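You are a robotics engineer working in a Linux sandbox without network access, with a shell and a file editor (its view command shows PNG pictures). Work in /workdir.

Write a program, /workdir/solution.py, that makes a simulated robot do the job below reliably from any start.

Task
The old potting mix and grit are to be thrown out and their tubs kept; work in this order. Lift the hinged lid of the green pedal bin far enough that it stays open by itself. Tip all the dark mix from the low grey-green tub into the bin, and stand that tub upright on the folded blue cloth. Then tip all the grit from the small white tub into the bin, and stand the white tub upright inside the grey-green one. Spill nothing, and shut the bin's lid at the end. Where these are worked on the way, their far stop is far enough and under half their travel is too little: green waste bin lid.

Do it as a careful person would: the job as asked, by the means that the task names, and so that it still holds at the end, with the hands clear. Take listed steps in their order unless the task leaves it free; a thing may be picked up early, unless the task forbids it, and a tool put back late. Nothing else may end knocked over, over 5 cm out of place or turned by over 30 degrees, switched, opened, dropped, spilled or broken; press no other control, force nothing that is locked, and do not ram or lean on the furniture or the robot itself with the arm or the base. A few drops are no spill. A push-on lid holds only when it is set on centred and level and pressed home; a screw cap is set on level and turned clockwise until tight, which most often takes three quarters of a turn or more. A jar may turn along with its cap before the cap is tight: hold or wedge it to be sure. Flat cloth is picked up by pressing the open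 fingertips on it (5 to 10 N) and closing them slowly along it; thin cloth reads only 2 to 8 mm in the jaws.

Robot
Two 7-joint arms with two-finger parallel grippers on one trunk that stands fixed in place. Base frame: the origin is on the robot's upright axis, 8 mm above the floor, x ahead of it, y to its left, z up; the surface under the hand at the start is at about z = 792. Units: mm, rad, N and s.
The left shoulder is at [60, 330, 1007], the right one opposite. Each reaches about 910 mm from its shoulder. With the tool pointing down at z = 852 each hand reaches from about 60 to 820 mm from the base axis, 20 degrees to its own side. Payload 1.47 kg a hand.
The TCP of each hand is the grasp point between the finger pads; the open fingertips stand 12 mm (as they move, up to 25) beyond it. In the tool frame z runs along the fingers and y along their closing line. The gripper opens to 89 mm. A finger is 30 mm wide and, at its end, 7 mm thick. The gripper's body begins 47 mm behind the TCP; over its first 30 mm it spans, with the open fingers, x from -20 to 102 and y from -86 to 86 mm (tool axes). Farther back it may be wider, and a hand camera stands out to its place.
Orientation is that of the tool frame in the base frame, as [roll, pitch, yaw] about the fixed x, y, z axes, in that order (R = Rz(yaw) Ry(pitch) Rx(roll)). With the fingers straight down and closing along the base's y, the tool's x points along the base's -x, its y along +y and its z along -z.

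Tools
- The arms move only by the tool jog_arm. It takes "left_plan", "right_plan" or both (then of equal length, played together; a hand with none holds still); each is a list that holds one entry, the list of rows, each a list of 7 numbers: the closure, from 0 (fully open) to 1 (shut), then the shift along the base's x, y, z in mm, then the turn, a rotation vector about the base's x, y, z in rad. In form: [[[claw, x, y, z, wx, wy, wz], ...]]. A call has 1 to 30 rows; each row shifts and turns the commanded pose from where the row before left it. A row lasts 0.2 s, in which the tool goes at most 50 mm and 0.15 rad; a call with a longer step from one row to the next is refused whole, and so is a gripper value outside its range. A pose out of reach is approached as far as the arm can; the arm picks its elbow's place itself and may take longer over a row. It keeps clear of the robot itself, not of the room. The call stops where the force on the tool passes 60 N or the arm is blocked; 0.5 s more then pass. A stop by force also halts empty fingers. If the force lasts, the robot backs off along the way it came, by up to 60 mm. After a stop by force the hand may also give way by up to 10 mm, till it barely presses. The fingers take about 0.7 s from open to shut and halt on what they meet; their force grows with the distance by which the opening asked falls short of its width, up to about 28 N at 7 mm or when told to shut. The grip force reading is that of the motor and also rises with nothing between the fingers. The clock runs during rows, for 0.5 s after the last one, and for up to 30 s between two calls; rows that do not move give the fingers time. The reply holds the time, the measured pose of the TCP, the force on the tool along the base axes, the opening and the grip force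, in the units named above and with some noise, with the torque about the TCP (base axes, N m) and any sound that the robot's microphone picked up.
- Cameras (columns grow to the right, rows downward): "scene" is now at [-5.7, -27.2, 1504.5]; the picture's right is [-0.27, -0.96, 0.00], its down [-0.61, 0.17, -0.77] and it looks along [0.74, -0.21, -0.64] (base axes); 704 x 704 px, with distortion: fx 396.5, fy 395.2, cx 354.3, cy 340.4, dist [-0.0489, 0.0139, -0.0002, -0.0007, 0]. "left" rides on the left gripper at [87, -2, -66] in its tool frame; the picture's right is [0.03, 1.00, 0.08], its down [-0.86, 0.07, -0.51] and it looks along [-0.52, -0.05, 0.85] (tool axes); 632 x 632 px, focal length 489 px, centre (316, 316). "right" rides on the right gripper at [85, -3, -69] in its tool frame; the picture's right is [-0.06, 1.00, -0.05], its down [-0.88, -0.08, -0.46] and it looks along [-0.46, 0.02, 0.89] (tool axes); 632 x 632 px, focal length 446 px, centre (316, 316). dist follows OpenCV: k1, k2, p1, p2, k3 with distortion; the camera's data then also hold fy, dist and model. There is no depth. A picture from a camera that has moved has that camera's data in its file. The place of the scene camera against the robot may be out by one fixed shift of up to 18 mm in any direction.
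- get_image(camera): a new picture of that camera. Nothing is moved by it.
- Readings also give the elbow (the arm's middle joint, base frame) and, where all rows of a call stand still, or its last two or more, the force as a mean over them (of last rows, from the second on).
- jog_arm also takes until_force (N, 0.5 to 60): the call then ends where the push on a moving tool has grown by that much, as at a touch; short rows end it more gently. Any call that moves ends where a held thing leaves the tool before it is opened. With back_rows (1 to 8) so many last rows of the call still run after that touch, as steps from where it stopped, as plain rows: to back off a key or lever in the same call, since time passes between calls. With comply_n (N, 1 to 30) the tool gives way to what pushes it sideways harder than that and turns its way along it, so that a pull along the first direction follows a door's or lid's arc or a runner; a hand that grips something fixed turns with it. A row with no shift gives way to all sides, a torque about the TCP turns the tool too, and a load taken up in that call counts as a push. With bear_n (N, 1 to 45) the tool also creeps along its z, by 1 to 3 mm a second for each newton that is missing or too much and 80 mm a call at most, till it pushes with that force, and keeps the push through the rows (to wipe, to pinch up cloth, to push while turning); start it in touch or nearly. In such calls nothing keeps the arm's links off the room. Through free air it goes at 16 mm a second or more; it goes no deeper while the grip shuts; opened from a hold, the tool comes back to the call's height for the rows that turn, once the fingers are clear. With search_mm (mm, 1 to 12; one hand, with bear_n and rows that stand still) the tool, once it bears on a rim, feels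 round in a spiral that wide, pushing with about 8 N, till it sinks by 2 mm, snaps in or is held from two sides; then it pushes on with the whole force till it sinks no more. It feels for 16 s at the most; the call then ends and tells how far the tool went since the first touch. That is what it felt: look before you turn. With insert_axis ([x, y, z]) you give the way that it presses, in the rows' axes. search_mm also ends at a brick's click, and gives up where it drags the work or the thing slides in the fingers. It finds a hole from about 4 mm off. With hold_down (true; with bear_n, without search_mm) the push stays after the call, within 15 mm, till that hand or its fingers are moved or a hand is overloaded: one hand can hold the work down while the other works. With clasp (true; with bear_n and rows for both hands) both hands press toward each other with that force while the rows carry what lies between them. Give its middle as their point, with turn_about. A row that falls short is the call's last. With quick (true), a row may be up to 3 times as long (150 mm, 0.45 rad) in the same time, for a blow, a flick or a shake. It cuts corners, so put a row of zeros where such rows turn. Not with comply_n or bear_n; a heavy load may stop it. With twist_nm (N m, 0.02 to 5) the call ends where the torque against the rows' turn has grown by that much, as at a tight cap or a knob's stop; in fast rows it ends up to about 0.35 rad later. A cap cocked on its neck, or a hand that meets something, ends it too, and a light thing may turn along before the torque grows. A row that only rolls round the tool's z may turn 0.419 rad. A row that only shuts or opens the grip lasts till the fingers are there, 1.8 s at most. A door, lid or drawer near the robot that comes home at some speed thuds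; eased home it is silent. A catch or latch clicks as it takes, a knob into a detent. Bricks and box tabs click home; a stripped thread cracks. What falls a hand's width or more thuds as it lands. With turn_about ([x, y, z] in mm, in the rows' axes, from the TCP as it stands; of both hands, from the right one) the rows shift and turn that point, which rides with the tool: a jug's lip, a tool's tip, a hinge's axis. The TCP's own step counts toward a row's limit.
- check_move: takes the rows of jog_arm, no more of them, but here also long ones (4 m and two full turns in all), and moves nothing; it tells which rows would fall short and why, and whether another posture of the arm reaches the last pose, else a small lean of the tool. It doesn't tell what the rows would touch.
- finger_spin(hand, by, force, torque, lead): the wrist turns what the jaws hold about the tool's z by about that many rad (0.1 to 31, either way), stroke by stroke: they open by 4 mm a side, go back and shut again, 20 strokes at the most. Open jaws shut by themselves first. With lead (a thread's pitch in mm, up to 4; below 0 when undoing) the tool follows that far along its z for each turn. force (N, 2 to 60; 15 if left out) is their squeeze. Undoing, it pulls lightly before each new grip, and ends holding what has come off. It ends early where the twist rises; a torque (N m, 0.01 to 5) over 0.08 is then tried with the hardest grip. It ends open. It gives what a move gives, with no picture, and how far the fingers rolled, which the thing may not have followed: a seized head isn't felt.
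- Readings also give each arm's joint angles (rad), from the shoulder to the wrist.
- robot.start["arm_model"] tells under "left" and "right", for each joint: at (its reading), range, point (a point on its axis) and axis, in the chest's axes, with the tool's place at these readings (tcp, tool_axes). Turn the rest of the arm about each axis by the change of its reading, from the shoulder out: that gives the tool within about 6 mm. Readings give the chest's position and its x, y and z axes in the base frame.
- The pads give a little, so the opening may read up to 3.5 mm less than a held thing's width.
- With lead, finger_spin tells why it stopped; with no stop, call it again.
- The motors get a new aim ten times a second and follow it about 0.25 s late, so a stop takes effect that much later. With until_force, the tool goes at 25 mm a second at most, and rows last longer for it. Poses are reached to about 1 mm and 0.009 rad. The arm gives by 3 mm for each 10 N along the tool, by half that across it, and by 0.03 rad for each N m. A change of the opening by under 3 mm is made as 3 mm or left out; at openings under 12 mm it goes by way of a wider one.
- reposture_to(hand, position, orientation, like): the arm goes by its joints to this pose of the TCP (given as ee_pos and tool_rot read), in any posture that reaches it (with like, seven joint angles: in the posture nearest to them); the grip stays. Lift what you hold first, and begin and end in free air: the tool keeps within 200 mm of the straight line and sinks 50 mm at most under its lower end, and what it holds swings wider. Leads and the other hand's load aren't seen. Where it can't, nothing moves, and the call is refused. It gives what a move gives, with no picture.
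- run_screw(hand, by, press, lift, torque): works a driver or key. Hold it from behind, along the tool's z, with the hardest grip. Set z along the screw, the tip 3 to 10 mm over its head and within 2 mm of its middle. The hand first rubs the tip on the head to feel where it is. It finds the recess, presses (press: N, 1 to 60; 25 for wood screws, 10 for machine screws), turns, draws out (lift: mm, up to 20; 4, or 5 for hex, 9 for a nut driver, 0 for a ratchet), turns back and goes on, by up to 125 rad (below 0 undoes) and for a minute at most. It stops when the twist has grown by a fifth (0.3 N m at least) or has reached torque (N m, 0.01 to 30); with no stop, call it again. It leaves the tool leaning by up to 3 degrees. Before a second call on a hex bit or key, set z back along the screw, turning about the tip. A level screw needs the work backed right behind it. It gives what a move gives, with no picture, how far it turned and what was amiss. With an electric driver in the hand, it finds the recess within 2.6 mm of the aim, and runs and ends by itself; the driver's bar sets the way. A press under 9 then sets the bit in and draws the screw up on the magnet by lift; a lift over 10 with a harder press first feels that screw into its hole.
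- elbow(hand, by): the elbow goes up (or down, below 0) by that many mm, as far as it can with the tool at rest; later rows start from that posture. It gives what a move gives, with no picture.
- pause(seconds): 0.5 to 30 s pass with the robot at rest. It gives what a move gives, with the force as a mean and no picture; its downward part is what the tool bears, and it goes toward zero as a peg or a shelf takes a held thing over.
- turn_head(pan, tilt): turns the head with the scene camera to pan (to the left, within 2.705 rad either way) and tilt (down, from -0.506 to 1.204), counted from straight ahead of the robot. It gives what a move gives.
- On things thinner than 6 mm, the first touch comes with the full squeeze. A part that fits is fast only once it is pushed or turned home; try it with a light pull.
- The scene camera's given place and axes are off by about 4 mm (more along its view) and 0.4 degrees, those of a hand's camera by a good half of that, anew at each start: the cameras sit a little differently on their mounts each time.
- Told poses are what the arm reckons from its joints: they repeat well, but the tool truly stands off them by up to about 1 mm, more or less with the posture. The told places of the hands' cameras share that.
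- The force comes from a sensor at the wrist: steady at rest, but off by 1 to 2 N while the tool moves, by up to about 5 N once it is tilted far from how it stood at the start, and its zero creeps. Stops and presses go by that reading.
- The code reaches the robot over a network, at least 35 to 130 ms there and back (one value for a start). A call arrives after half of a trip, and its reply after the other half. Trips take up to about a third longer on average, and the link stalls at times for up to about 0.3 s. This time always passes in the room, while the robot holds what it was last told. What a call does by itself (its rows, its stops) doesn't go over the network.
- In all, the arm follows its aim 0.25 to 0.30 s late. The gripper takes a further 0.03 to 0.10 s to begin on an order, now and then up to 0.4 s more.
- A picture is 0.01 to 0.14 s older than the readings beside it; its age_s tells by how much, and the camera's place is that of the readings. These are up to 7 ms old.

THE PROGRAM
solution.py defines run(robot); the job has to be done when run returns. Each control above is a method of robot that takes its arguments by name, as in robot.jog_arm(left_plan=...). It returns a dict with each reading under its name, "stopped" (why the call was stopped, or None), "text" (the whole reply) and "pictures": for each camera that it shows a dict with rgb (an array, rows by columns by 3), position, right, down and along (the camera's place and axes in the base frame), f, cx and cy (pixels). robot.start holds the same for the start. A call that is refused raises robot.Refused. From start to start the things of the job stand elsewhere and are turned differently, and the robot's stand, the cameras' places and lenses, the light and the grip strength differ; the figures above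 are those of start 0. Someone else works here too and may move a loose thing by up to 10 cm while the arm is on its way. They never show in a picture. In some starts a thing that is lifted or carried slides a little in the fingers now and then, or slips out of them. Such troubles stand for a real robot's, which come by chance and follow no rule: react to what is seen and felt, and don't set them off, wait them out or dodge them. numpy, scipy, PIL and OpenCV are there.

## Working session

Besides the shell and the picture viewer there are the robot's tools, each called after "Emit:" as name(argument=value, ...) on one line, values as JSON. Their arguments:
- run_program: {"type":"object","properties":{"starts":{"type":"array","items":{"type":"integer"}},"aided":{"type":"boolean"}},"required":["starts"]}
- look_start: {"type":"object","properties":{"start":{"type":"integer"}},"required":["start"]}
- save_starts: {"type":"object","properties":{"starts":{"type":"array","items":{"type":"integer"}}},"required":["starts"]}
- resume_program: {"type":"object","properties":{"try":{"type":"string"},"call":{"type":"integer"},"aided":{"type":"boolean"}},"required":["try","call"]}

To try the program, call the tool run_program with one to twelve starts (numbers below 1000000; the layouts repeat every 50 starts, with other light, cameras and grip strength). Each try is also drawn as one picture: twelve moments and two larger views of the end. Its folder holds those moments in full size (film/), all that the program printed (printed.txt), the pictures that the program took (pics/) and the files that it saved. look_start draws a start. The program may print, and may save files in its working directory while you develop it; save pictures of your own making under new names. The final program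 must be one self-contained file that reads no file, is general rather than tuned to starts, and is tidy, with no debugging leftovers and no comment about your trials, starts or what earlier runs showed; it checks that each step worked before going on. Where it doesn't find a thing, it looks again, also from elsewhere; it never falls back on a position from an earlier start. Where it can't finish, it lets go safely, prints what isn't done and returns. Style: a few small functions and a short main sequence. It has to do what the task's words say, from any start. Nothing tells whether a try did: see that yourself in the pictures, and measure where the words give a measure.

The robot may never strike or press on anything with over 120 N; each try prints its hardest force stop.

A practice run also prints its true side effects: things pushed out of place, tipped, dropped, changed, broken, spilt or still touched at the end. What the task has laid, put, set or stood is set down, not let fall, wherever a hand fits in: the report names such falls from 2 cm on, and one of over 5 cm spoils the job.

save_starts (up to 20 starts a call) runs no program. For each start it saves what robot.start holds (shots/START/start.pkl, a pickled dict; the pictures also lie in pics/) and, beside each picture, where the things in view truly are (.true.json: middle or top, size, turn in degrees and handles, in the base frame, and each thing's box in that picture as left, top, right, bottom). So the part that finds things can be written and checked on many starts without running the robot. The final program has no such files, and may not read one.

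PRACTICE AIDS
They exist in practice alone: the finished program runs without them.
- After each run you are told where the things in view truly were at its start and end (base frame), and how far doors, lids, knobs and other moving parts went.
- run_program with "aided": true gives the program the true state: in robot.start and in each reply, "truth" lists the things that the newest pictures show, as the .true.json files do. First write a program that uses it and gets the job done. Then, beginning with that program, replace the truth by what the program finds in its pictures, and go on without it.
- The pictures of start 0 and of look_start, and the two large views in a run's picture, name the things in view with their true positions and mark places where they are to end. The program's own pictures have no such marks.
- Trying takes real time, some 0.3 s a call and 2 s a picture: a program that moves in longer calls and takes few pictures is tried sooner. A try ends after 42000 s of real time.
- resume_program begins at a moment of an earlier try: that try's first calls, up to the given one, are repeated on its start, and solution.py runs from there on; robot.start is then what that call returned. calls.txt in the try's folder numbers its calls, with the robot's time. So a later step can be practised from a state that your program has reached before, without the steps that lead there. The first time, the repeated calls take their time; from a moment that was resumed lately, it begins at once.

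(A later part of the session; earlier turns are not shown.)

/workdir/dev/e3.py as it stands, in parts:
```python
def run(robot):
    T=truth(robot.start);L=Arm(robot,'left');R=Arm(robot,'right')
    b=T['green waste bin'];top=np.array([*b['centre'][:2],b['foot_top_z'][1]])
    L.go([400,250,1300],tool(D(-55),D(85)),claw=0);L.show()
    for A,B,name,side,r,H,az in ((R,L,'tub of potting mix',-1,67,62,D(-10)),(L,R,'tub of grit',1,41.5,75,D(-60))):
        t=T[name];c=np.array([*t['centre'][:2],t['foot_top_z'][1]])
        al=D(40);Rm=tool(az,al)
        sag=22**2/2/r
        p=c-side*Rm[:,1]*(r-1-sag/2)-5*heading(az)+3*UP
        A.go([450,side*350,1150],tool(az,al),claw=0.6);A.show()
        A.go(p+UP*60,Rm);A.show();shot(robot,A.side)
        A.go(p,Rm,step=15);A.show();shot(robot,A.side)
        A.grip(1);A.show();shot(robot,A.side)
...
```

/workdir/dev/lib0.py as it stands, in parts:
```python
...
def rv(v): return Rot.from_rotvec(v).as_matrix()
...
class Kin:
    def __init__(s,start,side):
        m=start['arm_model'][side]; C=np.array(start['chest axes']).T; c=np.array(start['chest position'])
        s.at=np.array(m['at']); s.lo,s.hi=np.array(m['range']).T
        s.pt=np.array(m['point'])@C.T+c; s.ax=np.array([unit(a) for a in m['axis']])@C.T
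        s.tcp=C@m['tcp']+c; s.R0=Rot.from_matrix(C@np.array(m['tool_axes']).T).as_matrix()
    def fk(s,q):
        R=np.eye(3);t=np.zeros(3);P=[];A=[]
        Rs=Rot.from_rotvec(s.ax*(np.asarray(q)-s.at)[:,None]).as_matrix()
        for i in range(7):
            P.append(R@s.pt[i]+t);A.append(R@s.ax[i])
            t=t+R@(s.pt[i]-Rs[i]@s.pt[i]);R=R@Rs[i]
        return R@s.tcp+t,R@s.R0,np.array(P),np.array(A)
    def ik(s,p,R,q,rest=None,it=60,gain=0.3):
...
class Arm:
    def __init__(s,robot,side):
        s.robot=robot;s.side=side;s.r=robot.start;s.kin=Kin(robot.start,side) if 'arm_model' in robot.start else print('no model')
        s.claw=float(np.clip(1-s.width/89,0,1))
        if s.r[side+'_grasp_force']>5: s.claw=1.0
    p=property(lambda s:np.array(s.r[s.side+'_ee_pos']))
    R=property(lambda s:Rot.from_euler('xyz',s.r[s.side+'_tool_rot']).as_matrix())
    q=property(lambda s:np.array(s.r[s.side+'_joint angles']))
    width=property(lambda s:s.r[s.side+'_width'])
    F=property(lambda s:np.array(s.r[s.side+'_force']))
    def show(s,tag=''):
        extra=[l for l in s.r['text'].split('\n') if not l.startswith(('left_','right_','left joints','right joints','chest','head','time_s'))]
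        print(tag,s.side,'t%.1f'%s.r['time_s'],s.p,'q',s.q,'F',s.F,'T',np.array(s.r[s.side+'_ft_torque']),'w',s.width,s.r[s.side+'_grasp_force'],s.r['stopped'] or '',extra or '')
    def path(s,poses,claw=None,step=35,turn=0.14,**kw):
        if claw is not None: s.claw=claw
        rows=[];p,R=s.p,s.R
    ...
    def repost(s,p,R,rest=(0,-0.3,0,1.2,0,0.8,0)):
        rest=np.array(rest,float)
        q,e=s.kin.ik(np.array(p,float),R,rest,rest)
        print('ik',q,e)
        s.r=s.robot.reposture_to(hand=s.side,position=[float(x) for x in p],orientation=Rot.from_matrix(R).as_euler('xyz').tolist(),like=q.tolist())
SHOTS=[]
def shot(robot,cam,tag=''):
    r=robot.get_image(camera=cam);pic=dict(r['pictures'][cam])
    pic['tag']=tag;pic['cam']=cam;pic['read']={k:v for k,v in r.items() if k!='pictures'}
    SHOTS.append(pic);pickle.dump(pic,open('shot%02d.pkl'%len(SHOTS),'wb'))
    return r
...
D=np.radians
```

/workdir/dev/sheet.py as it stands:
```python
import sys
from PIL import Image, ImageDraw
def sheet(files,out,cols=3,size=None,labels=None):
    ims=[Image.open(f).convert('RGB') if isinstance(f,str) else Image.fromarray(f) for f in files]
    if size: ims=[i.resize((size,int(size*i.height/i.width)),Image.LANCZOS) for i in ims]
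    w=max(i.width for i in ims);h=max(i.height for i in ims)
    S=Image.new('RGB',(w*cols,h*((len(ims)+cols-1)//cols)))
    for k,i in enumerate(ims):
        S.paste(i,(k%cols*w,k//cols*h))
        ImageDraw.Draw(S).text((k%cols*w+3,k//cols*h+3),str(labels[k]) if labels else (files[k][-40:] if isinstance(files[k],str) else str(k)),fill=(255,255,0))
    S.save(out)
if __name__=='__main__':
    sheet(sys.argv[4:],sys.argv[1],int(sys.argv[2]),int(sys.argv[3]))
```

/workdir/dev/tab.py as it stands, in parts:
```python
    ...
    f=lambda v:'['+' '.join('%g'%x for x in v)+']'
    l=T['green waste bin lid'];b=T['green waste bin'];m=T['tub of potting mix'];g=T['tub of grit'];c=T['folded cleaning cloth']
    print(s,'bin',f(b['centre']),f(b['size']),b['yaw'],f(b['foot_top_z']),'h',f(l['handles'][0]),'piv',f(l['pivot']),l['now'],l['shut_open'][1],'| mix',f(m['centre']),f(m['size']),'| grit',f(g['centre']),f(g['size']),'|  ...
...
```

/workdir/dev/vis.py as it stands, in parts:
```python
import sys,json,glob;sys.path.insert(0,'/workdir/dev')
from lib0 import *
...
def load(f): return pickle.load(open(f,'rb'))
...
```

View /tmp/a.png

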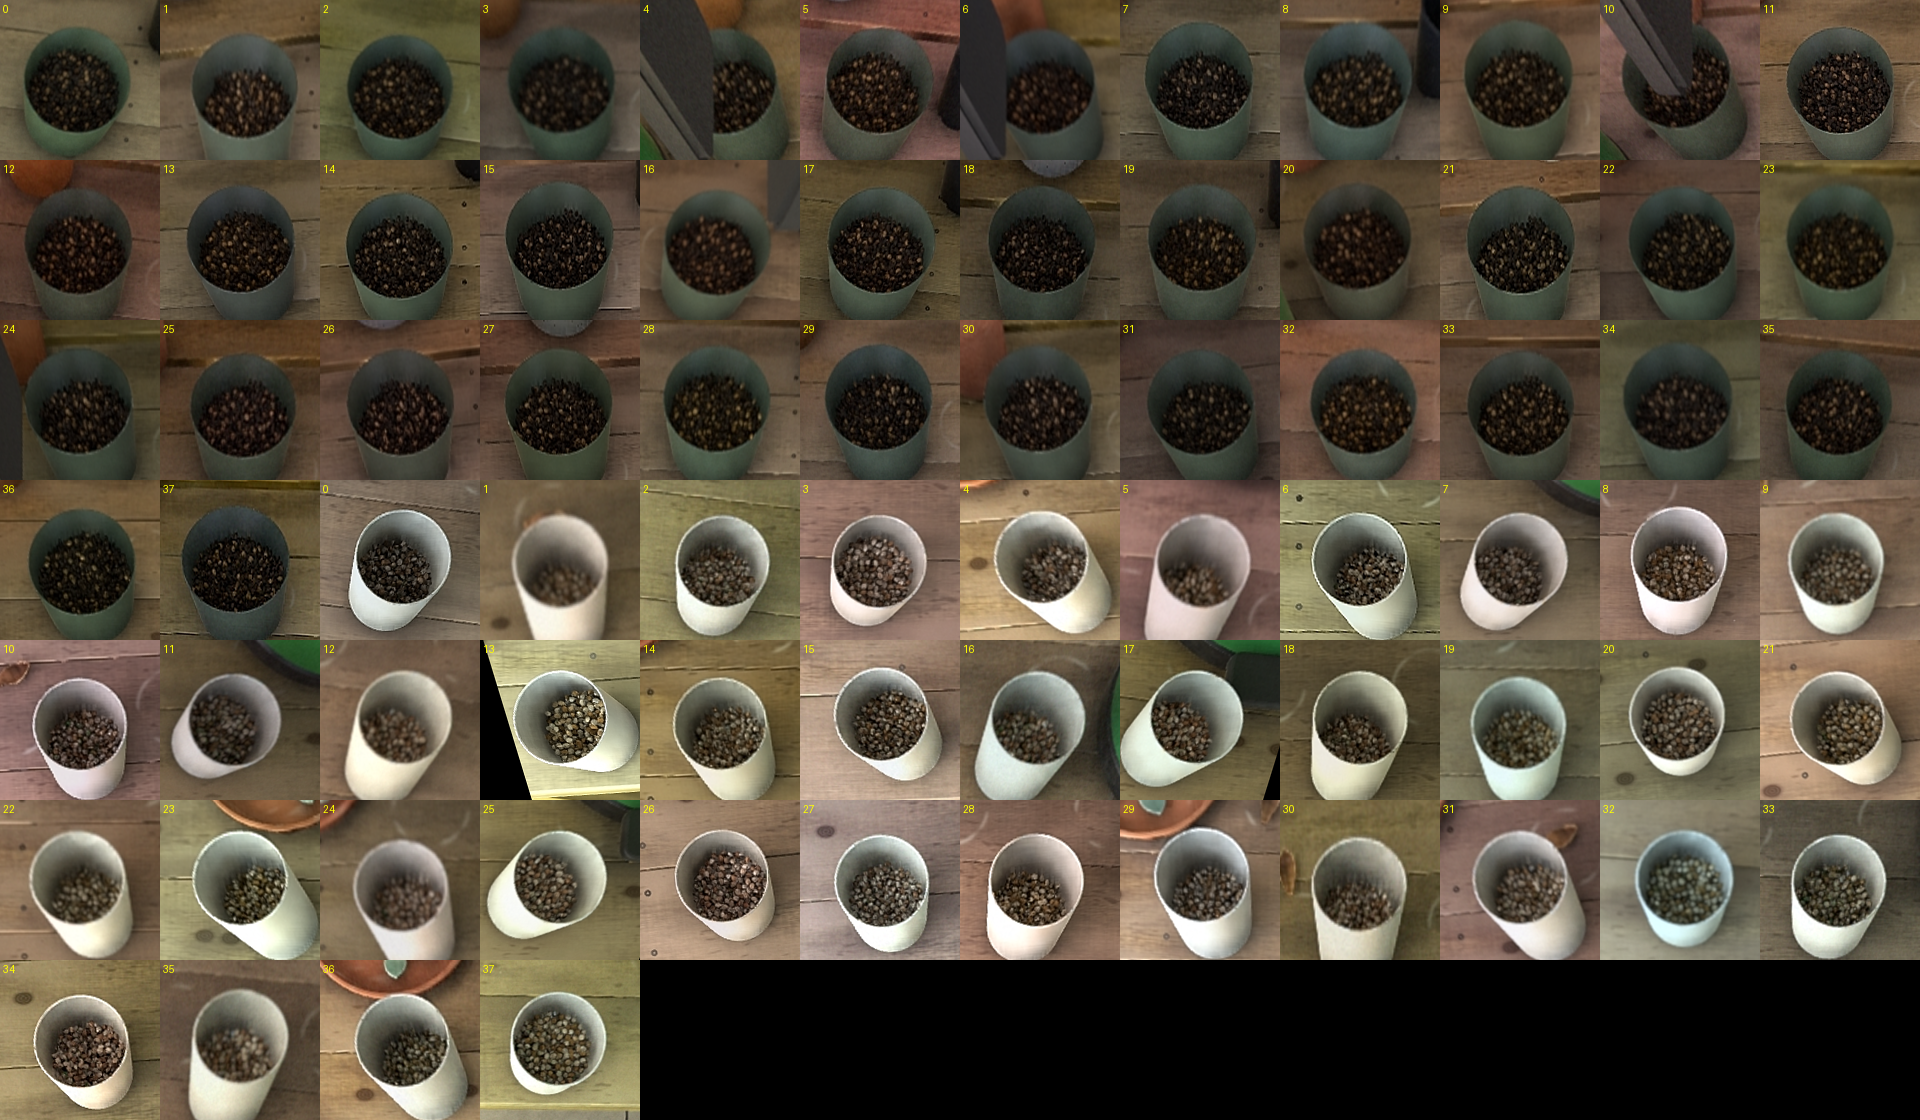

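View /tmp/b.png

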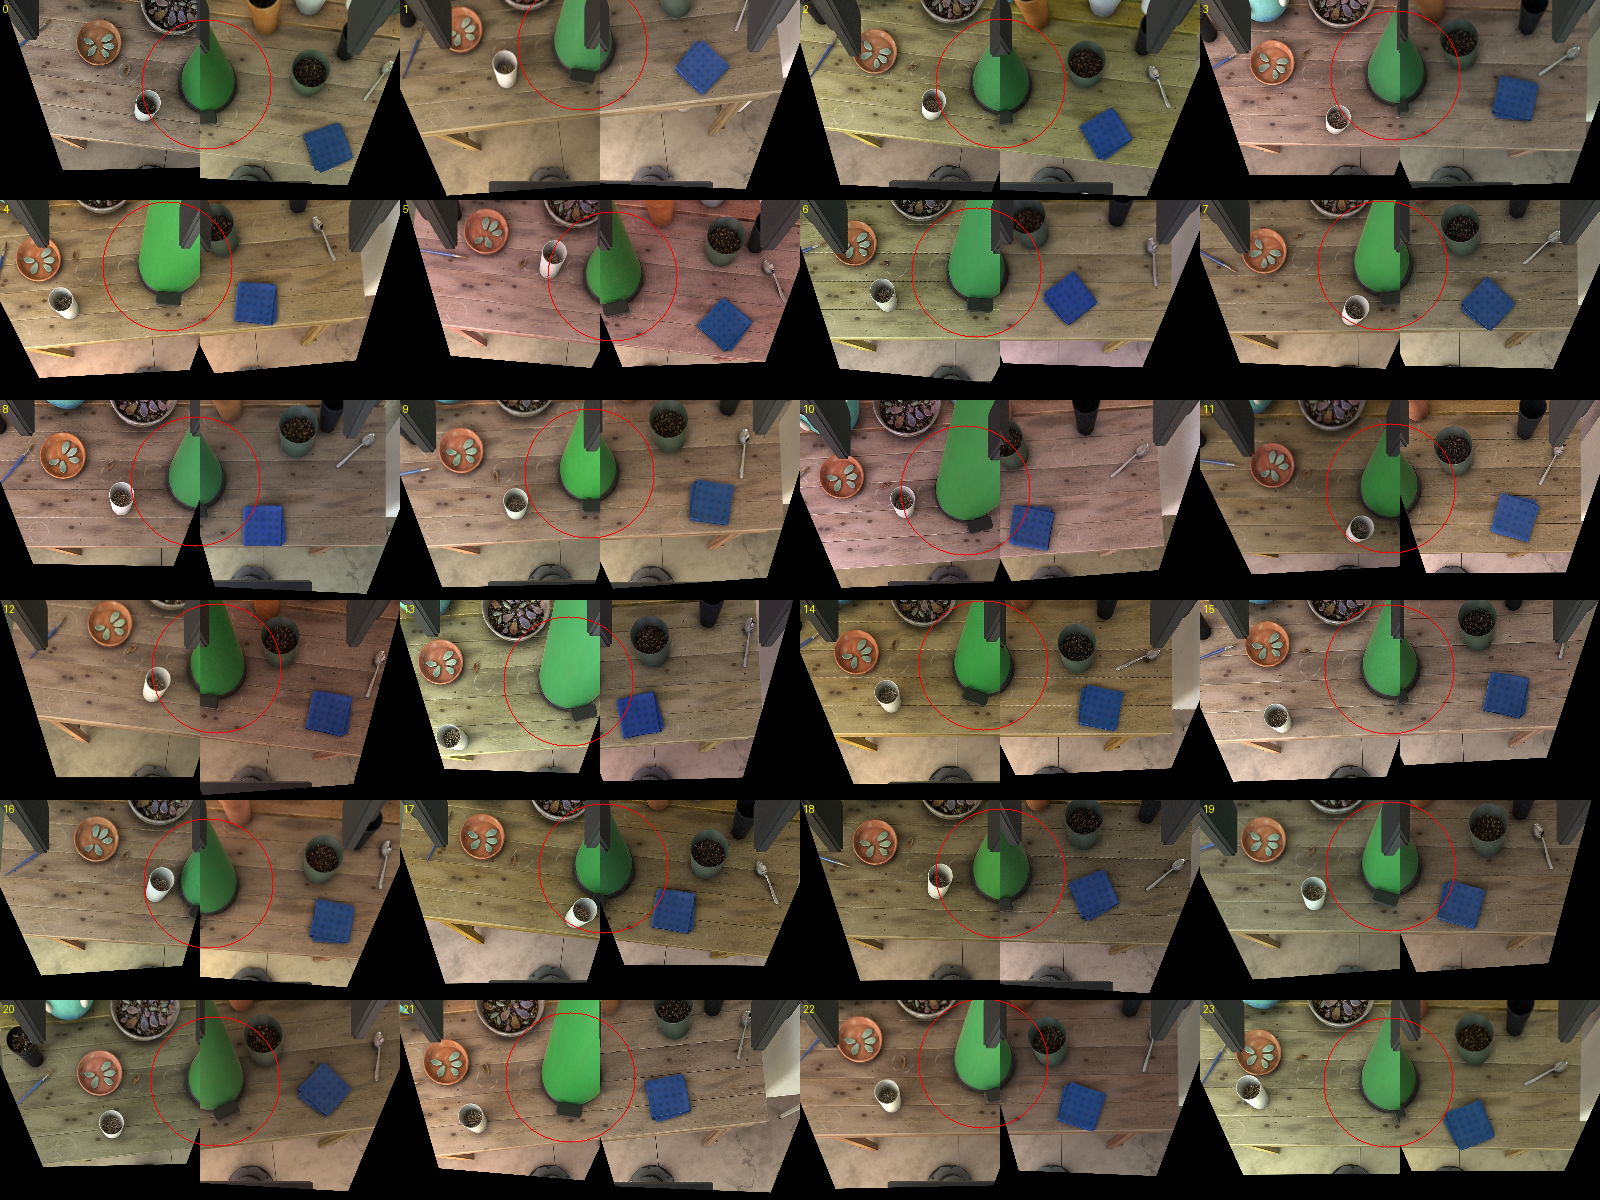

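```bash
cd /workdir && cat > dev/main1.py <<'E'
from collections import namedtuple
from dataclasses import dataclass

import cv2
import numpy as np
from scipy.spatial.transform import Rotation

DEG = np.pi / 180
UP = np.array([0.0, 0.0, 1.0])
FLAT = np.array([1.0, 1.0, 0.0])

FULL_OPENING = 89.0
BIN_RADIUS, BIN_HEIGHT = 125.0, 345.0
LID_OPEN = 94 * DEG
FORK_OPENING = 58.0
HAND_OUTLINE = np.array([[x, s * y, z] for x, y, z in
                         [(104, 18, -55), (104, 18, -90), (20, 72, -47), (-20, 72, -47), (40, 60, -110), (-70, 30, -110),
                          (50, 50, -250), (-125, 50, -250)] for s in (1, -1)], float)
WRIST = np.array([-76.0, 0.0, -247.0])

Pose = namedtuple("Pose", "p R")


class Trouble(Exception):
    """A step did not work as planned."""


def unit(v):
    return v / np.linalg.norm(v)


def heading(angle):
    return np.stack([np.cos(angle), np.sin(angle), np.zeros_like(angle)], -1)


def azimuth(v):
    return np.arctan2(v[1], v[0])


def span(v):
    return np.hypot(v[..., 0], v[..., 1])


def wrap(angle):
    return (angle + np.pi) % (2 * np.pi) - np.pi


def turn(vector):
    return Rotation.from_rotvec(vector).as_matrix()


def turn_between(start, end):
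    return Rotation.from_matrix(end @ start.T).as_rotvec()


def tool_axes(toward, lean, roll=0.0):
    z = heading(toward) * np.sin(lean) - UP * np.cos(lean)
    x = heading(toward) * np.cos(lean) + UP * np.sin(lean)
    return np.column_stack([x, np.cross(z, x), z]) @ turn(roll * UP)


@dataclass
class Bin:
    mouth: np.ndarray
    yaw: float

    def lid(self, angle):
        """Hinge point and the lid's axes: toward the tab, to the robot's right, out of its top."""
        back = heading(self.yaw)
        along = UP * np.sin(angle) - back * np.cos(angle)
        normal = UP * np.cos(angle) + back * np.sin(angle)
        return Pose(self.mouth + BIN_RADIUS * back + 4 * UP, np.column_stack([along, np.cross(normal, along), normal]))


@dataclass
class Tub:
    name: str
    radius: float
    height: float
    rim: np.ndarray = None


class Hand:
    def __init__(self, robot, name):
        self.robot, self.name, self.reading = robot, name, robot.start
        self.shoulder = np.add(robot.start["chest position"], robot.start["arm_model"][name]["point"][0])
        self.side = np.sign(self.shoulder[1])
        self.closure = 0.0
        self.load = None

    @property
    def pose(self):
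        return Pose(np.array(self.reading[self.name + "_ee_pos"]),
                    Rotation.from_euler("xyz", self.reading[self.name + "_tool_rot"]).as_matrix())

    @property
    def opening(self):
        return self.reading[self.name + "_width"]

    def bearing(self, point):
        return azimuth(point - self.shoulder)

    def look(self):
        return self.robot.get_image(camera=self.name)["pictures"][self.name]

    def plans(self, poses, step):
        rows, last = [], self.pose
        for pose in poses:
            change = np.r_[pose.p - last.p, turn_between(last.R, pose.R)]
            count = int(max(np.linalg.norm(change[:3]) / step, np.linalg.norm(change[3:]) / 0.145)) + 1
            rows += [[self.closure, *(change / count).tolist()]] * count
            last = pose
        return [{self.name + "_plan": [rows[i:i + 30]]} for i in range(0, len(rows), 30)]

    def move(self, poses, step=45.0):
        for plan in self.plans(poses, step):
            verdict = self.robot.check_move(**plan)["text"]
            if "fall short" in verdict:
                raise Trouble(verdict)
            self.reading = self.robot.jog_arm(**plan)
            if self.reading["stopped"]:
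                raise Trouble(self.reading["stopped"])

    def shift(self, by, step=20.0):
        self.move([Pose(self.pose.p + by, self.pose.R)], step)

    def feel(self, by, force):
        for plan in self.plans([Pose(self.pose.p + by, self.pose.R)], 2.5):
            self.reading = self.robot.jog_arm(until_force=force, **plan)
            if self.reading["stopped"]:
                return True
        return False

    def set_opening(self, width):
        self.closure = 1 - width / FULL_OPENING
        self.reading = self.robot.jog_arm(**{self.name + "_plan": [[[self.closure, 0, 0, 0, 0, 0, 0]]]})

    def wait(self, seconds):
        self.reading = self.robot.pause(seconds=seconds)

    def travel(self, goal, around, step=45.0):
        """Go to a pose on a spiral round an upright axis, never nearer to it than the two ends are."""
        start = self.pose
        ends = [np.array([azimuth(around - e.p), span(e.p - around), e.p[2]]) for e in (start, goal)]
        first, last = (turn(-self.bearing(e.p) * UP) @ e.R for e in (start, goal))
        length = np.linalg.norm((ends[1] - ends[0]) * [max(ends[0][1], ends[1][1]), 1, 1])
        count = int(max(length / step, np.linalg.norm(turn_between(start.R, goal.R)) / 0.12)) + 1
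        poses = []
        for share in np.linspace(0, 1, count + 1)[1:]:
            angle, radius, z = ends[0] + share * (ends[1] - ends[0])
            p = around * FLAT - radius * heading(angle) + z * UP
            poses.append(Pose(p, turn(self.bearing(p) * UP) @ turn(share * turn_between(first, last)) @ first))
        self.move(poses, step)

    def unwind(self, pose, wrist=0.8):
        """Go to a pose by the joints, ending with the elbow up and the wrist untwisted."""
        like = [-self.side * self.bearing(pose.p), -0.8, 0, 2.3, 0, wrist, 0]
        self.reading = self.robot.reposture_to(hand=self.name, position=pose.p.tolist(), like=[float(q) for q in like],
                                               orientation=Rotation.from_matrix(pose.R).as_euler("xyz").tolist())


def rest_pose(hand, bin_):
    toward = hand.bearing(bin_.mouth)
    p = hand.shoulder * FLAT + 260 * heading(toward) + (bin_.mouth[2] + 180) * UP
    return Pose(p, tool_axes(toward, 70 * DEG))


def rest(hand, bin_):
    pose = rest_pose(hand, bin_)
    hand.travel(pose, bin_.mouth)
    hand.set_opening(FULL_OPENING)
    if np.abs(hand.reading[hand.name + "_joint angles"])[2::2].max() > 0.25:
        hand.unwind(pose)


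def fork_pose(hand, bin_, angle, out=0.0):
    lid = bin_.lid(angle)
    z = tool_axes(bin_.yaw - hand.side * 57 * DEG, np.interp(angle / DEG, [15, 94], [72, 100]) * DEG)[:, 2]
    across = unit(lid.R[:, 2] - (lid.R[:, 2] @ z) * z)
    y = -hand.side * across
    knots = [6, 14, 30, 70]
    around = np.interp(angle / DEG, knots, [-3, 8, 45, 85]) * DEG
    radius = np.interp(angle / DEG, knots, [143, 105, 85, 76]) + out
    tip = lid.p + lid.R @ [BIN_RADIUS + radius * np.cos(around), -hand.side * radius * np.sin(around), -2]
    return Pose(tip + FORK_OPENING / 2 * across - 20 * z, np.column_stack([np.cross(y, z), y, z]))


def lid_hand(hands, bin_):
    def stretch(hand):
        pose = fork_pose(hand, bin_, LID_OPEN)
        return np.linalg.norm(pose.p + WRIST[2] * pose.R[:, 2] - hand.shoulder)
    return min(hands, key=stretch)


def shifted(pose, by):
    return Pose(pose.p + by, pose.R)


def open_lid(hands, bin_):
    hand = lid_hand(hands, bin_)
    other = hands[hand is hands[0]]
    back = heading(bin_.yaw)
    hand.move([shifted(hand.pose, unit((bin_.mouth - hand.pose.p) * FLAT) * (span(bin_.mouth - hand.pose.p) - 200) - 80 * UP)])
    fit_bin([hand.look()], bin_)
    hand.set_opening(FORK_OPENING)
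    below = shifted(fork_pose(hand, bin_, 0), -22 * UP)
    hand.travel(shifted(below, -50 * back), bin_.mouth)
    fit_bin([other.look()], bin_)
    hand.move([below], 15)
    hand.look()
    hand.move([fork_pose(hand, bin_, a * DEG) for a in np.linspace(0, 93.5, 40)], 15)
    hand.look()
    beside = fork_pose(hand, bin_, 88 * DEG, out=70)
    hand.move([fork_pose(hand, bin_, 88 * DEG), beside, shifted(beside, -100 * back)], 20)
    rest(hand, bin_)
    fit_bin([h.look() for h in hands], bin_)


def shut_lid(hands, bin_):
    hand = lid_hand(hands, bin_)
    other = hands[hand is hands[0]]
    back = heading(bin_.yaw)
    hand.set_opening(FORK_OPENING)
    beside = fork_pose(hand, bin_, 88 * DEG, out=70)
    hand.travel(shifted(beside, -100 * back), bin_.mouth)
    fit_bin([other.look()], bin_)
    hand.move([beside, fork_pose(hand, bin_, 88 * DEG)], 20)
    hand.move([fork_pose(hand, bin_, a * DEG) for a in np.linspace(88, 0, 40)], 15)
    print('pressed', hand.feel(-70 * UP, 4), hand.pose.p[2] - bin_.mouth[2])
    hand.move([shifted(hand.pose, 22 * UP), shifted(hand.pose, 22 * UP - 60 * back)], 20)
    rest(hand, bin_)
    fit_bin([h.look() for h in hands], bin_)


def roomy_pose(hand, bin_, rim, held):
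    """The tool pose that puts a held tub's rim at a point, upright, turned so that the arm has room."""
    def cost(pose, skew):
        to_bin = span(pose.p + HAND_OUTLINE @ pose.R.T - bin_.mouth).min() - BIN_RADIUS
        fold = np.linalg.norm(pose.p + pose.R @ WRIST - hand.shoulder)
        return abs(skew) + 5 * max(0, 35 - to_bin) + 2 * max(0, 220 - fold)
    options = []
    for skew in range(-90, 91, 5):
        toward = hand.bearing(rim) + np.arcsin(held.p[1] / span(rim - hand.shoulder)) + skew * DEG
        pose = Pose(rim + turn(toward * UP) @ held.p, turn(toward * UP) @ held.R)
        options.append((cost(pose, skew), skew, pose))
    return min(options)[2]


def pinch(hand, bin_, tub, depth=23.0):
    """The tool's pose for a grip on the wall, in a frame at the rim's middle whose x the fingers lean toward."""
    lean = np.interp(span(tub.rim - hand.shoulder), [400, 650, 780, 860], [22, 32, 38, 52]) * DEG
    wall = np.sign(wrap(hand.bearing(tub.rim) - hand.bearing(bin_.mouth)))
    R = tool_axes(0.0, lean)
    low, front = R @ [-15, 0, 24], R @ [15, 0, 24]
    rear = low[0] - depth * np.tan(lean)
    bulge = (front[0] - rear) ** 2 / (8 * tub.radius)
    return Pose(np.array([-(front[0] + rear) / 2, wall * (tub.radius - 1 - bulge / 2), -low[2] - depth]), R)


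def view_pose(hand, R, point, distance):
    camera, along = np.array([86.0, 0, -67]), np.array([-0.48, 0, 0.88])
    return Pose(point - R @ (camera + distance * along), R)


def pick(hand, bin_, tub):
    overview = hand.shoulder * FLAT + (bin_.mouth[0] - (200 if hand.side > 0 else 130)) * heading(0.0) + (bin_.mouth[2] + 40) * UP
    hand.travel(Pose(overview, tool_axes(0.0, (32 if hand.side > 0 else 48) * DEG)), bin_.mouth) if tub.rim is None else None
    find_tub([hand.look()], tub)
    R = roomy_pose(hand, bin_, tub.rim, pinch(hand, bin_, tub)).R
    hand.travel(view_pose(hand, R, tub.rim + 40 * unit((tub.rim - bin_.mouth) * FLAT), 270), bin_.mouth)
    find_tub([hand.look()], tub)
    held = pinch(hand, bin_, tub)
    pose = roomy_pose(hand, bin_, tub.rim, held)
    hand.move([shifted(pose, 75 * UP - 25 * unit(pose.R[:, 2] * FLAT))])
    find_tub([hand.look()], tub)
    hand.set_opening(30)
    pose = roomy_pose(hand, bin_, tub.rim, held)
    hand.move([shifted(pose, 40 * UP), pose], 15)
    hand.look()
    hand.set_opening(0)
    hand.look()
    hand.load = held
    hand.shift(40 * UP, 10)
    hand.look()


def pour_pose(hand, bin_, tub, share):
    held = hand.load
    lean = np.arccos(-held.R[2, 2])
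    first = max(lean, min(lean + 14 * DEG, 44 * DEG))
    R = tool_axes(hand.bearing(bin_.mouth), first + (138 * DEG - lean - first) * share ** 1.5,
                  np.sign(held.p[1]) * 158 * DEG * share)
    tub_axes = R @ held.R.T
    axis, tcp = tub_axes[:, 2], tub_axes @ held.p
    below = max(tub.radius * span(axis) + tub.height * max(axis[2], 0), -(tcp + HAND_OUTLINE[:4] @ R.T)[:, 2].min())
    return Pose(bin_.mouth - 15 * axis * FLAT + (below + 30) * UP + tcp, R)


def pour(hands, hand, bin_, tub):
    other = hands[hand is hands[0]]
    near = shifted(pour_pose(hand, bin_, tub, 0), -240 * heading(hand.bearing(bin_.mouth)))
    near = Pose(near.p, turn(hand.bearing(near.p) * UP) @ hand.load.R)
    hand.travel(near, bin_.mouth, 30)
    hand.look()
    fit_bin([other.look()], bin_)
    hand.move([pour_pose(hand, bin_, tub, 0)], 25)
    hand.move([pour_pose(hand, bin_, tub, s) for s in np.linspace(0, 1, 51)[1:]], 25)
    hand.wait(1.0)
    hand.look()
    hand.move([pour_pose(hand, bin_, tub, s) for s in np.linspace(1, 0, 25)[1:]], 25)
    hand.look()
    hand.move([near], 30)


def stand(hand, bin_, tub, spot):
    pose = roomy_pose(hand, bin_, spot + tub.height * UP, hand.load)
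    hand.travel(shifted(pose, 105 * UP), bin_.mouth, 30)
    hand.look()
    hand.robot.get_image(camera='scene')
    hand.move([shifted(pose, 22 * UP)], 15)
    hand.look()
    print('down', hand.feel(-45 * UP, 6), hand.pose.p[2] - pose.p[2])
    hand.set_opening(22)
    hand.load = None
    tub.rim = spot + tub.height * UP
    hand.shift(50 * UP, 15)
    hand.closure = 0
    hand.travel(view_pose(hand, pose.R, tub.rim + 30 * unit((tub.rim - bin_.mouth) * FLAT), 270), bin_.mouth)
    find_tub([hand.look()], tub)


def run(robot):
    hands = left, right = Hand(robot, "left"), Hand(robot, "right")
    mix, grit = Tub("tub of potting mix", 67.0, 62.0), Tub("tub of grit", 41.5, 75.0)
    bin_ = Bin(None, None)
    fit_bin(list(robot.start["pictures"].values()), bin_)
    for hand in hands:
        hand.unwind(Pose(hand.shoulder + [280, 0, 250], tool_axes(0.0, 20 * DEG)), 1.5)
        rest(hand, bin_)
    fit_bin([h.look() for h in hands], bin_)
    robot.get_image(camera='scene')
    open_lid(hands, bin_)
    robot.get_image(camera='scene')
    pick(right, bin_, mix)
    pour(hands, right, bin_, mix)
    stand(right, bin_, mix, find_cloth())
    rest(right, bin_)
    pick(left, bin_, grit)
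    pour(hands, left, bin_, grit)
    stand(left, bin_, grit, bin_.mouth + [-160, 180, -BIN_HEIGHT])
    rest(left, bin_)
    pick(right, bin_, grit)
    right.shift(60 * UP)
    find_tub([], mix)
    stand(right, bin_, grit, mix.rim - (mix.height - 4) * UP)
    rest(right, bin_)
    shut_lid(hands, bin_)
    robot.get_image(camera='scene')
E
cat > dev/mock.py <<'E'
"""kinematic stand-in for the robot"""
import sys,json,importlib.util;sys.path.insert(0,'/workdir/dev')
from vis import *
class Refused(Exception): pass
def layout(s,seed=None):
    d,T=start(s)
    b=T['green waste bin']
    L=dict(mouth=np.array([*b['centre'][:2],b['foot_top_z'][1]]),yaw=D(b['yaw']+90))
    for k,n in (('mix','tub of potting mix'),('grit','tub of grit')): L[k]=np.array([*T[n]['centre'][:2],T[n]['foot_top_z'][1]])
    c=T['folded cleaning cloth'];L['cloth']=np.array([*c['centre'][:2],c['top_z']])
    if seed:
        rng=np.random.default_rng(seed*100+s)
        while True:
            M={k:np.copy(v) for k,v in L.items()}
            k=rng.choice(['mix','grit','cloth']);M[k]=M[k]+heading(rng.uniform(0,7))*rng.uniform(50,100)
            M['yaw']=D(rng.uniform(-24,27))
            h=lambda a,b:np.hypot(*(M[a]-M[b])[:2])
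            if h('mix','mouth')>215 and h('grit','mouth')>190 and h('cloth','mouth')>235 and h('cloth','mix')>170 and M['grit'][0]>M['mouth'][0]-250 and M['cloth'][0]>M['mouth'][0]-260 and M['mix'][0]<M['mouth'][0]+220: return d,M
    return d,L
class Mock:
    Refused=Refused
    def __init__(s,d,L,verbose=False):
        s.start=d;s.L=L;s.K={k:Kin(d,k) for k in('left','right')};s.q={k:np.array(d[k+'_joint angles']) for k in s.K};s.w={k:89. for k in s.K}
        s.v=verbose;s.worst={};s.t=0;s.touch=None
    def where(s):
        f=sys._getframe();n=[]
        while f:
            if 'main' in f.f_code.co_filename or 'solution' in f.f_code.co_filename: n.append('%s:%d'%(f.f_code.co_name,f.f_lineno))
            f=f.f_back
        return '>'.join([x for x in n[::-1] if x.split(':')[0] not in ('move','travel','shift','attempt','<lambda>')][-3:])
    def note(s,k,v):
        if k not in s.worst or v<s.worst[k][0]: s.worst[k]=(round(float(v),2),s.where())
    def spheres(s,k,q):
        p,R,P,A=s.K[k].fk(q);w=s.w[k]
        loc=[(88,0,-68,22),(0,25,-90,38),(0,-25,-90,38),(0,w*0.3+40,-50,18),(0,-w*0.3-40,-50,18),(-50,0,-110,22),(0,0,-150,45),(0,0,-200,48),(0,0,-247,50)]
        S=[np.r_[p+R@l[:3],l[3]] for l in loc]
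        for a,b in ((P[3],P[5]),(P[1],P[3])): S+=[np.r_[a+u*(b-a),55] for u in (0,.25,.5,.75,1)]
        return np.array(S),p,R
    def audit(s,k,q):
        S,p,R=s.spheres(k,q);m=s.L['mouth']
        dr=np.hypot(*(S[:,:2]-m[:2]).T)-125;dz=S[:,2]-m[2]
        s.note('bin',(np.where((dr>0)&(dz>0),np.hypot(dr,dz),np.maximum(dr,dz))-S[:,3]).min())
        s.note('bench',(S[:,2]-S[:,3]).min()-m[2]+345)
        o='left' if k=='right' else 'right';O,po,_=s.spheres(o,s.q[o]);O=np.vstack([O,np.r_[po,55]])
        s.note('arms',(np.linalg.norm(S[:,None,:3]-O[None,:,:3],axis=2)-S[:,None,3]-O[None,:,3]).min())
        s.note('mast',(np.hypot(S[:,0],S[:,1])-S[:,3]).min()-60)
        K=s.K[k];mar=np.minimum(q-K.lo,K.hi-q)
        s.note('j57',mar[[4,6]].min());s.note('fold',K.hi[3]-q[3]);s.note('stretch',q[3]);s.note('j',mar[[0,1,2,5]].min())
    def reply(s,stopped=None,text=''):
        r=dict(stopped=stopped,text=text,time_s=s.t)
        for k in s.K:
            p,R,_,_=s.K[k].fk(s.q[k]);r[k+'_ee_pos']=p.tolist();r[k+'_tool_rot']=Rot.from_matrix(R).as_euler('xyz').tolist();r[k+'_joint angles']=s.q[k].tolist();r[k+'_width']=s.w[k]
            r[k+'_force']=[0,0,0]
        return r
    def play(s,k,rows,audit):
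        q=s.q[k];p,R,_,_=s.K[k].fk(q);worst=0
        for r in rows:
            assert np.linalg.norm(r[1:4])<=50 and np.linalg.norm(r[4:])<=0.15 or not audit
            for _ in range(2):
                p=p+np.array(r[1:4])/2;R=rv(np.array(r[4:])/2)@R
                q2,e=s.K[k].ik(p,R,q,it=12);worst=max(worst,e)
                if audit: s.note('jump',-np.abs(q2-q).max())
                q=q2
            if audit: s.w[k]=max(6,89*(1-r[0]));s.audit(k,q);s.t+=.2
        return q,worst
    def check_move(s,**kw):
        k='left' if 'left_plan' in kw else 'right';q,e=s.play(k,kw[k+'_plan'][0],False)
        return dict(text='would fall short %.0f %s q=%s'%(e,s.where(),q) if e>3 else 'every row is in reach',stopped=None)
    def jog_arm(s,until_force=None,**kw):
        k='left' if 'left_plan' in kw else 'right';rows=kw[k+'_plan'][0];assert len(rows)<=30
        if until_force: rows=rows[:int(len(rows)*(0.5 if len(rows)<25 else .8))]
        s.q[k],e=s.play(k,rows,True);s.t+=.6
        if s.v: print(k,s.where(),s.K[k].fk(s.q[k])[0].round(),s.q[k])
        return s.reply('the force on the tool changed by as much as was asked' if until_force else None)
    def pause(s,seconds): s.t+=seconds;return s.reply()
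    def get_image(s,camera):
        r=s.reply();r['pictures']={camera:s.start['pictures'][camera]};return r
    def reposture_to(s,hand,position,orientation,like):
        like=np.array(like);q,e=s.K[hand].ik(np.array(position),Rot.from_euler('xyz',orientation).as_matrix(),like,like)
        if e>3: raise Refused('no way')
        for u in np.linspace(0,1,12): s.audit(hand,s.q[hand]+u*(q-s.q[hand]))
        if s.v: print(hand,'reposture',s.q[hand],q)
        if s.t>15: s.note('unwind',-np.abs(q-s.q[hand]).max())
        s.q[hand]=q;s.t+=3;return s.reply()
def module(path):
    sp=importlib.util.spec_from_file_location('main',path);M=importlib.util.module_from_spec(sp);sys.modules['main']=M;sp.loader.exec_module(M);return M
E
cat > dev/mock1.py <<'E'
from mock import *
M=module('/workdir/dev/main1.py')
def one(a,v=False):
    s,seed=a;d,L=layout(s,seed);r=Mock(d,L,v)
    def fit_bin(p,b): b.mouth=L['mouth'];b.yaw=float(L['yaw'])
    def find_tub(p,t):
        if t.rim is None: t.rim=L['mix' if t.radius>50 else 'grit']
    M.fit_bin=fit_bin;M.find_tub=find_tub;M.find_cloth=lambda:L['cloth'];M.print=lambda *a:0
    try: M.run(r);msg=''
    except (M.Trouble,Refused) as e: msg=str(e)
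    return a,msg,r.worst,r.t
if __name__=='__main__':
    if len(sys.argv)>2: print(one((int(sys.argv[1]),int(sys.argv[2])),True));sys.exit()
    from multiprocessing import Pool
    R=Pool(2).map(one,[(s,int(sys.argv[1])) for s in range(38)])
    for a,msg,w,t in R:
        if msg: print(a,msg)
    for k in R[0][2]:
        print(k,[(w[k][0],a[0],w[k][1]) for a,m,w,t in sorted([x for x in R if k in x[2]],key=lambda x:x[2][k][0])[:4]])
    print('t',np.median([x[3] for x in R]))
E
cd dev; export OMP_NUM_THREADS=1; time python3 mock1.py 0
```

```text
(1, 0) would fall short 36 run:342>open_lid:211 q=[ 0.18  0.92 -0.33  0.35 -1.65 -0.85  1.41]
(2, 0) would fall short 8 run:345>pour:307 q=[-0.13  0.15  0.96  2.12  0.22 -1.02 -3.05]
(4, 0) would fall short 29 run:342>open_lid:211 q=[ 0.14  1.05  0.26  0.38 -1.73 -0.66  1.78]
(5, 0) would fall short 7 run:345>pour:307 q=[-0.34  0.12  1.07  2.15  0.25 -0.96 -3.05]
(6, 0) would fall short 2158 run:342>open_lid:214 q=[-3.01  2.06  0.2  -0.05 -0.91 -1.65  3.05]
(11, 0) would fall short 9 run:345>pour:307 q=[-0.03  0.15  0.93  2.11  0.23 -0.99 -3.05]
(24, 0) would fall short 1609 run:345>pour:307 q=[ 0.66  1.86  0.07 -0.05 -0.1   2.06 -1.75]
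(26, 0) would fall short 11 run:342>open_lid:211 q=[ 0.1   1.07  0.24  0.39 -1.67 -0.72  1.74]
(32, 0) would fall short 8 run:345>pour:307 q=[ 0.01  0.18  0.81  2.07  0.22 -1.   -3.05]
bin [(14.39, 20, 'run:349>pour:307'), (14.55, 10, 'run:349>pour:307'), (14.78, 15, 'run:349>pour:307'), (15.0, 9, 'run:349>pour:307')]
bench [(89.4, 27, 'run:344>pick:280>set_opening:136'), (89.96, 24, 'run:344>pick:278'), (90.23, 30, 'run:344>pick:278'), (90.45, 21, 'run:344>pick:278')]
arms [(11.42, 10, 'run:352>pick:270'), (15.29, 13, 'run:352>pick:270'), (17.52, 31, 'run:352>pick:270'), (19.39, 21, 'run:352>pick:270')]
mast [(-19.9, 10, 'run:345>pour:307'), (-7.47, 9, 'run:345>pour:307'), (-3.9, 29, 'run:345>pour:307'), (21.59, 15, 'run:345>pour:307')]
j57 [(0.0, 25, 'run:345>pour:307'), (0.0, 35, 'run:345>pour:307'), (0.04, 0, 'run:345>pour:307'), (0.09, 36, 'run:345>pour:307')]
fold [(0.1, 9, 'run:355>stand:317'), (0.11, 3, 'run:355>stand:317'), (0.12, 0, 'run:355>stand:317'), (0.12, 20, 'run:355>stand:317')]
stretch [(0.48, 6, 'run:342>open_lid:211'), (0.72, 31, 'run:345>pour:310'), (0.83, 24, 'run:345>pour:306'), (0.95, 12, 'run:349>pour:310')]
j [(0.06, 0, 'run:355>stand:317'), (0.16, 16, 'run:355>stand:317'), (0.43, 33, 'run:347>rest:170'), (0.47, 21, 'run:349>pour:307')]
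jump [(-0.77, 29, 'run:345>pour:310'), (-0.76, 33, 'run:345>pour:310'), (-0.73, 23, 'run:345>pour:310'), (-0.73, 36, 'run:345>pour:310')]
unwind [(-0.73, 34, 'shut_lid:231>rest:173>unwind:158'), (-0.67, 14, 'shut_lid:231>rest:173>unwind:158'), (-0.67, 21, 'shut_lid:231>rest:173>unwind:158'), (-0.6, 30, 'shut_lid:231>rest:173>unwind:158')]
t 197.79999999999797
real	0m26.047s
user	0m50.509s
sys	0m0.226s
```

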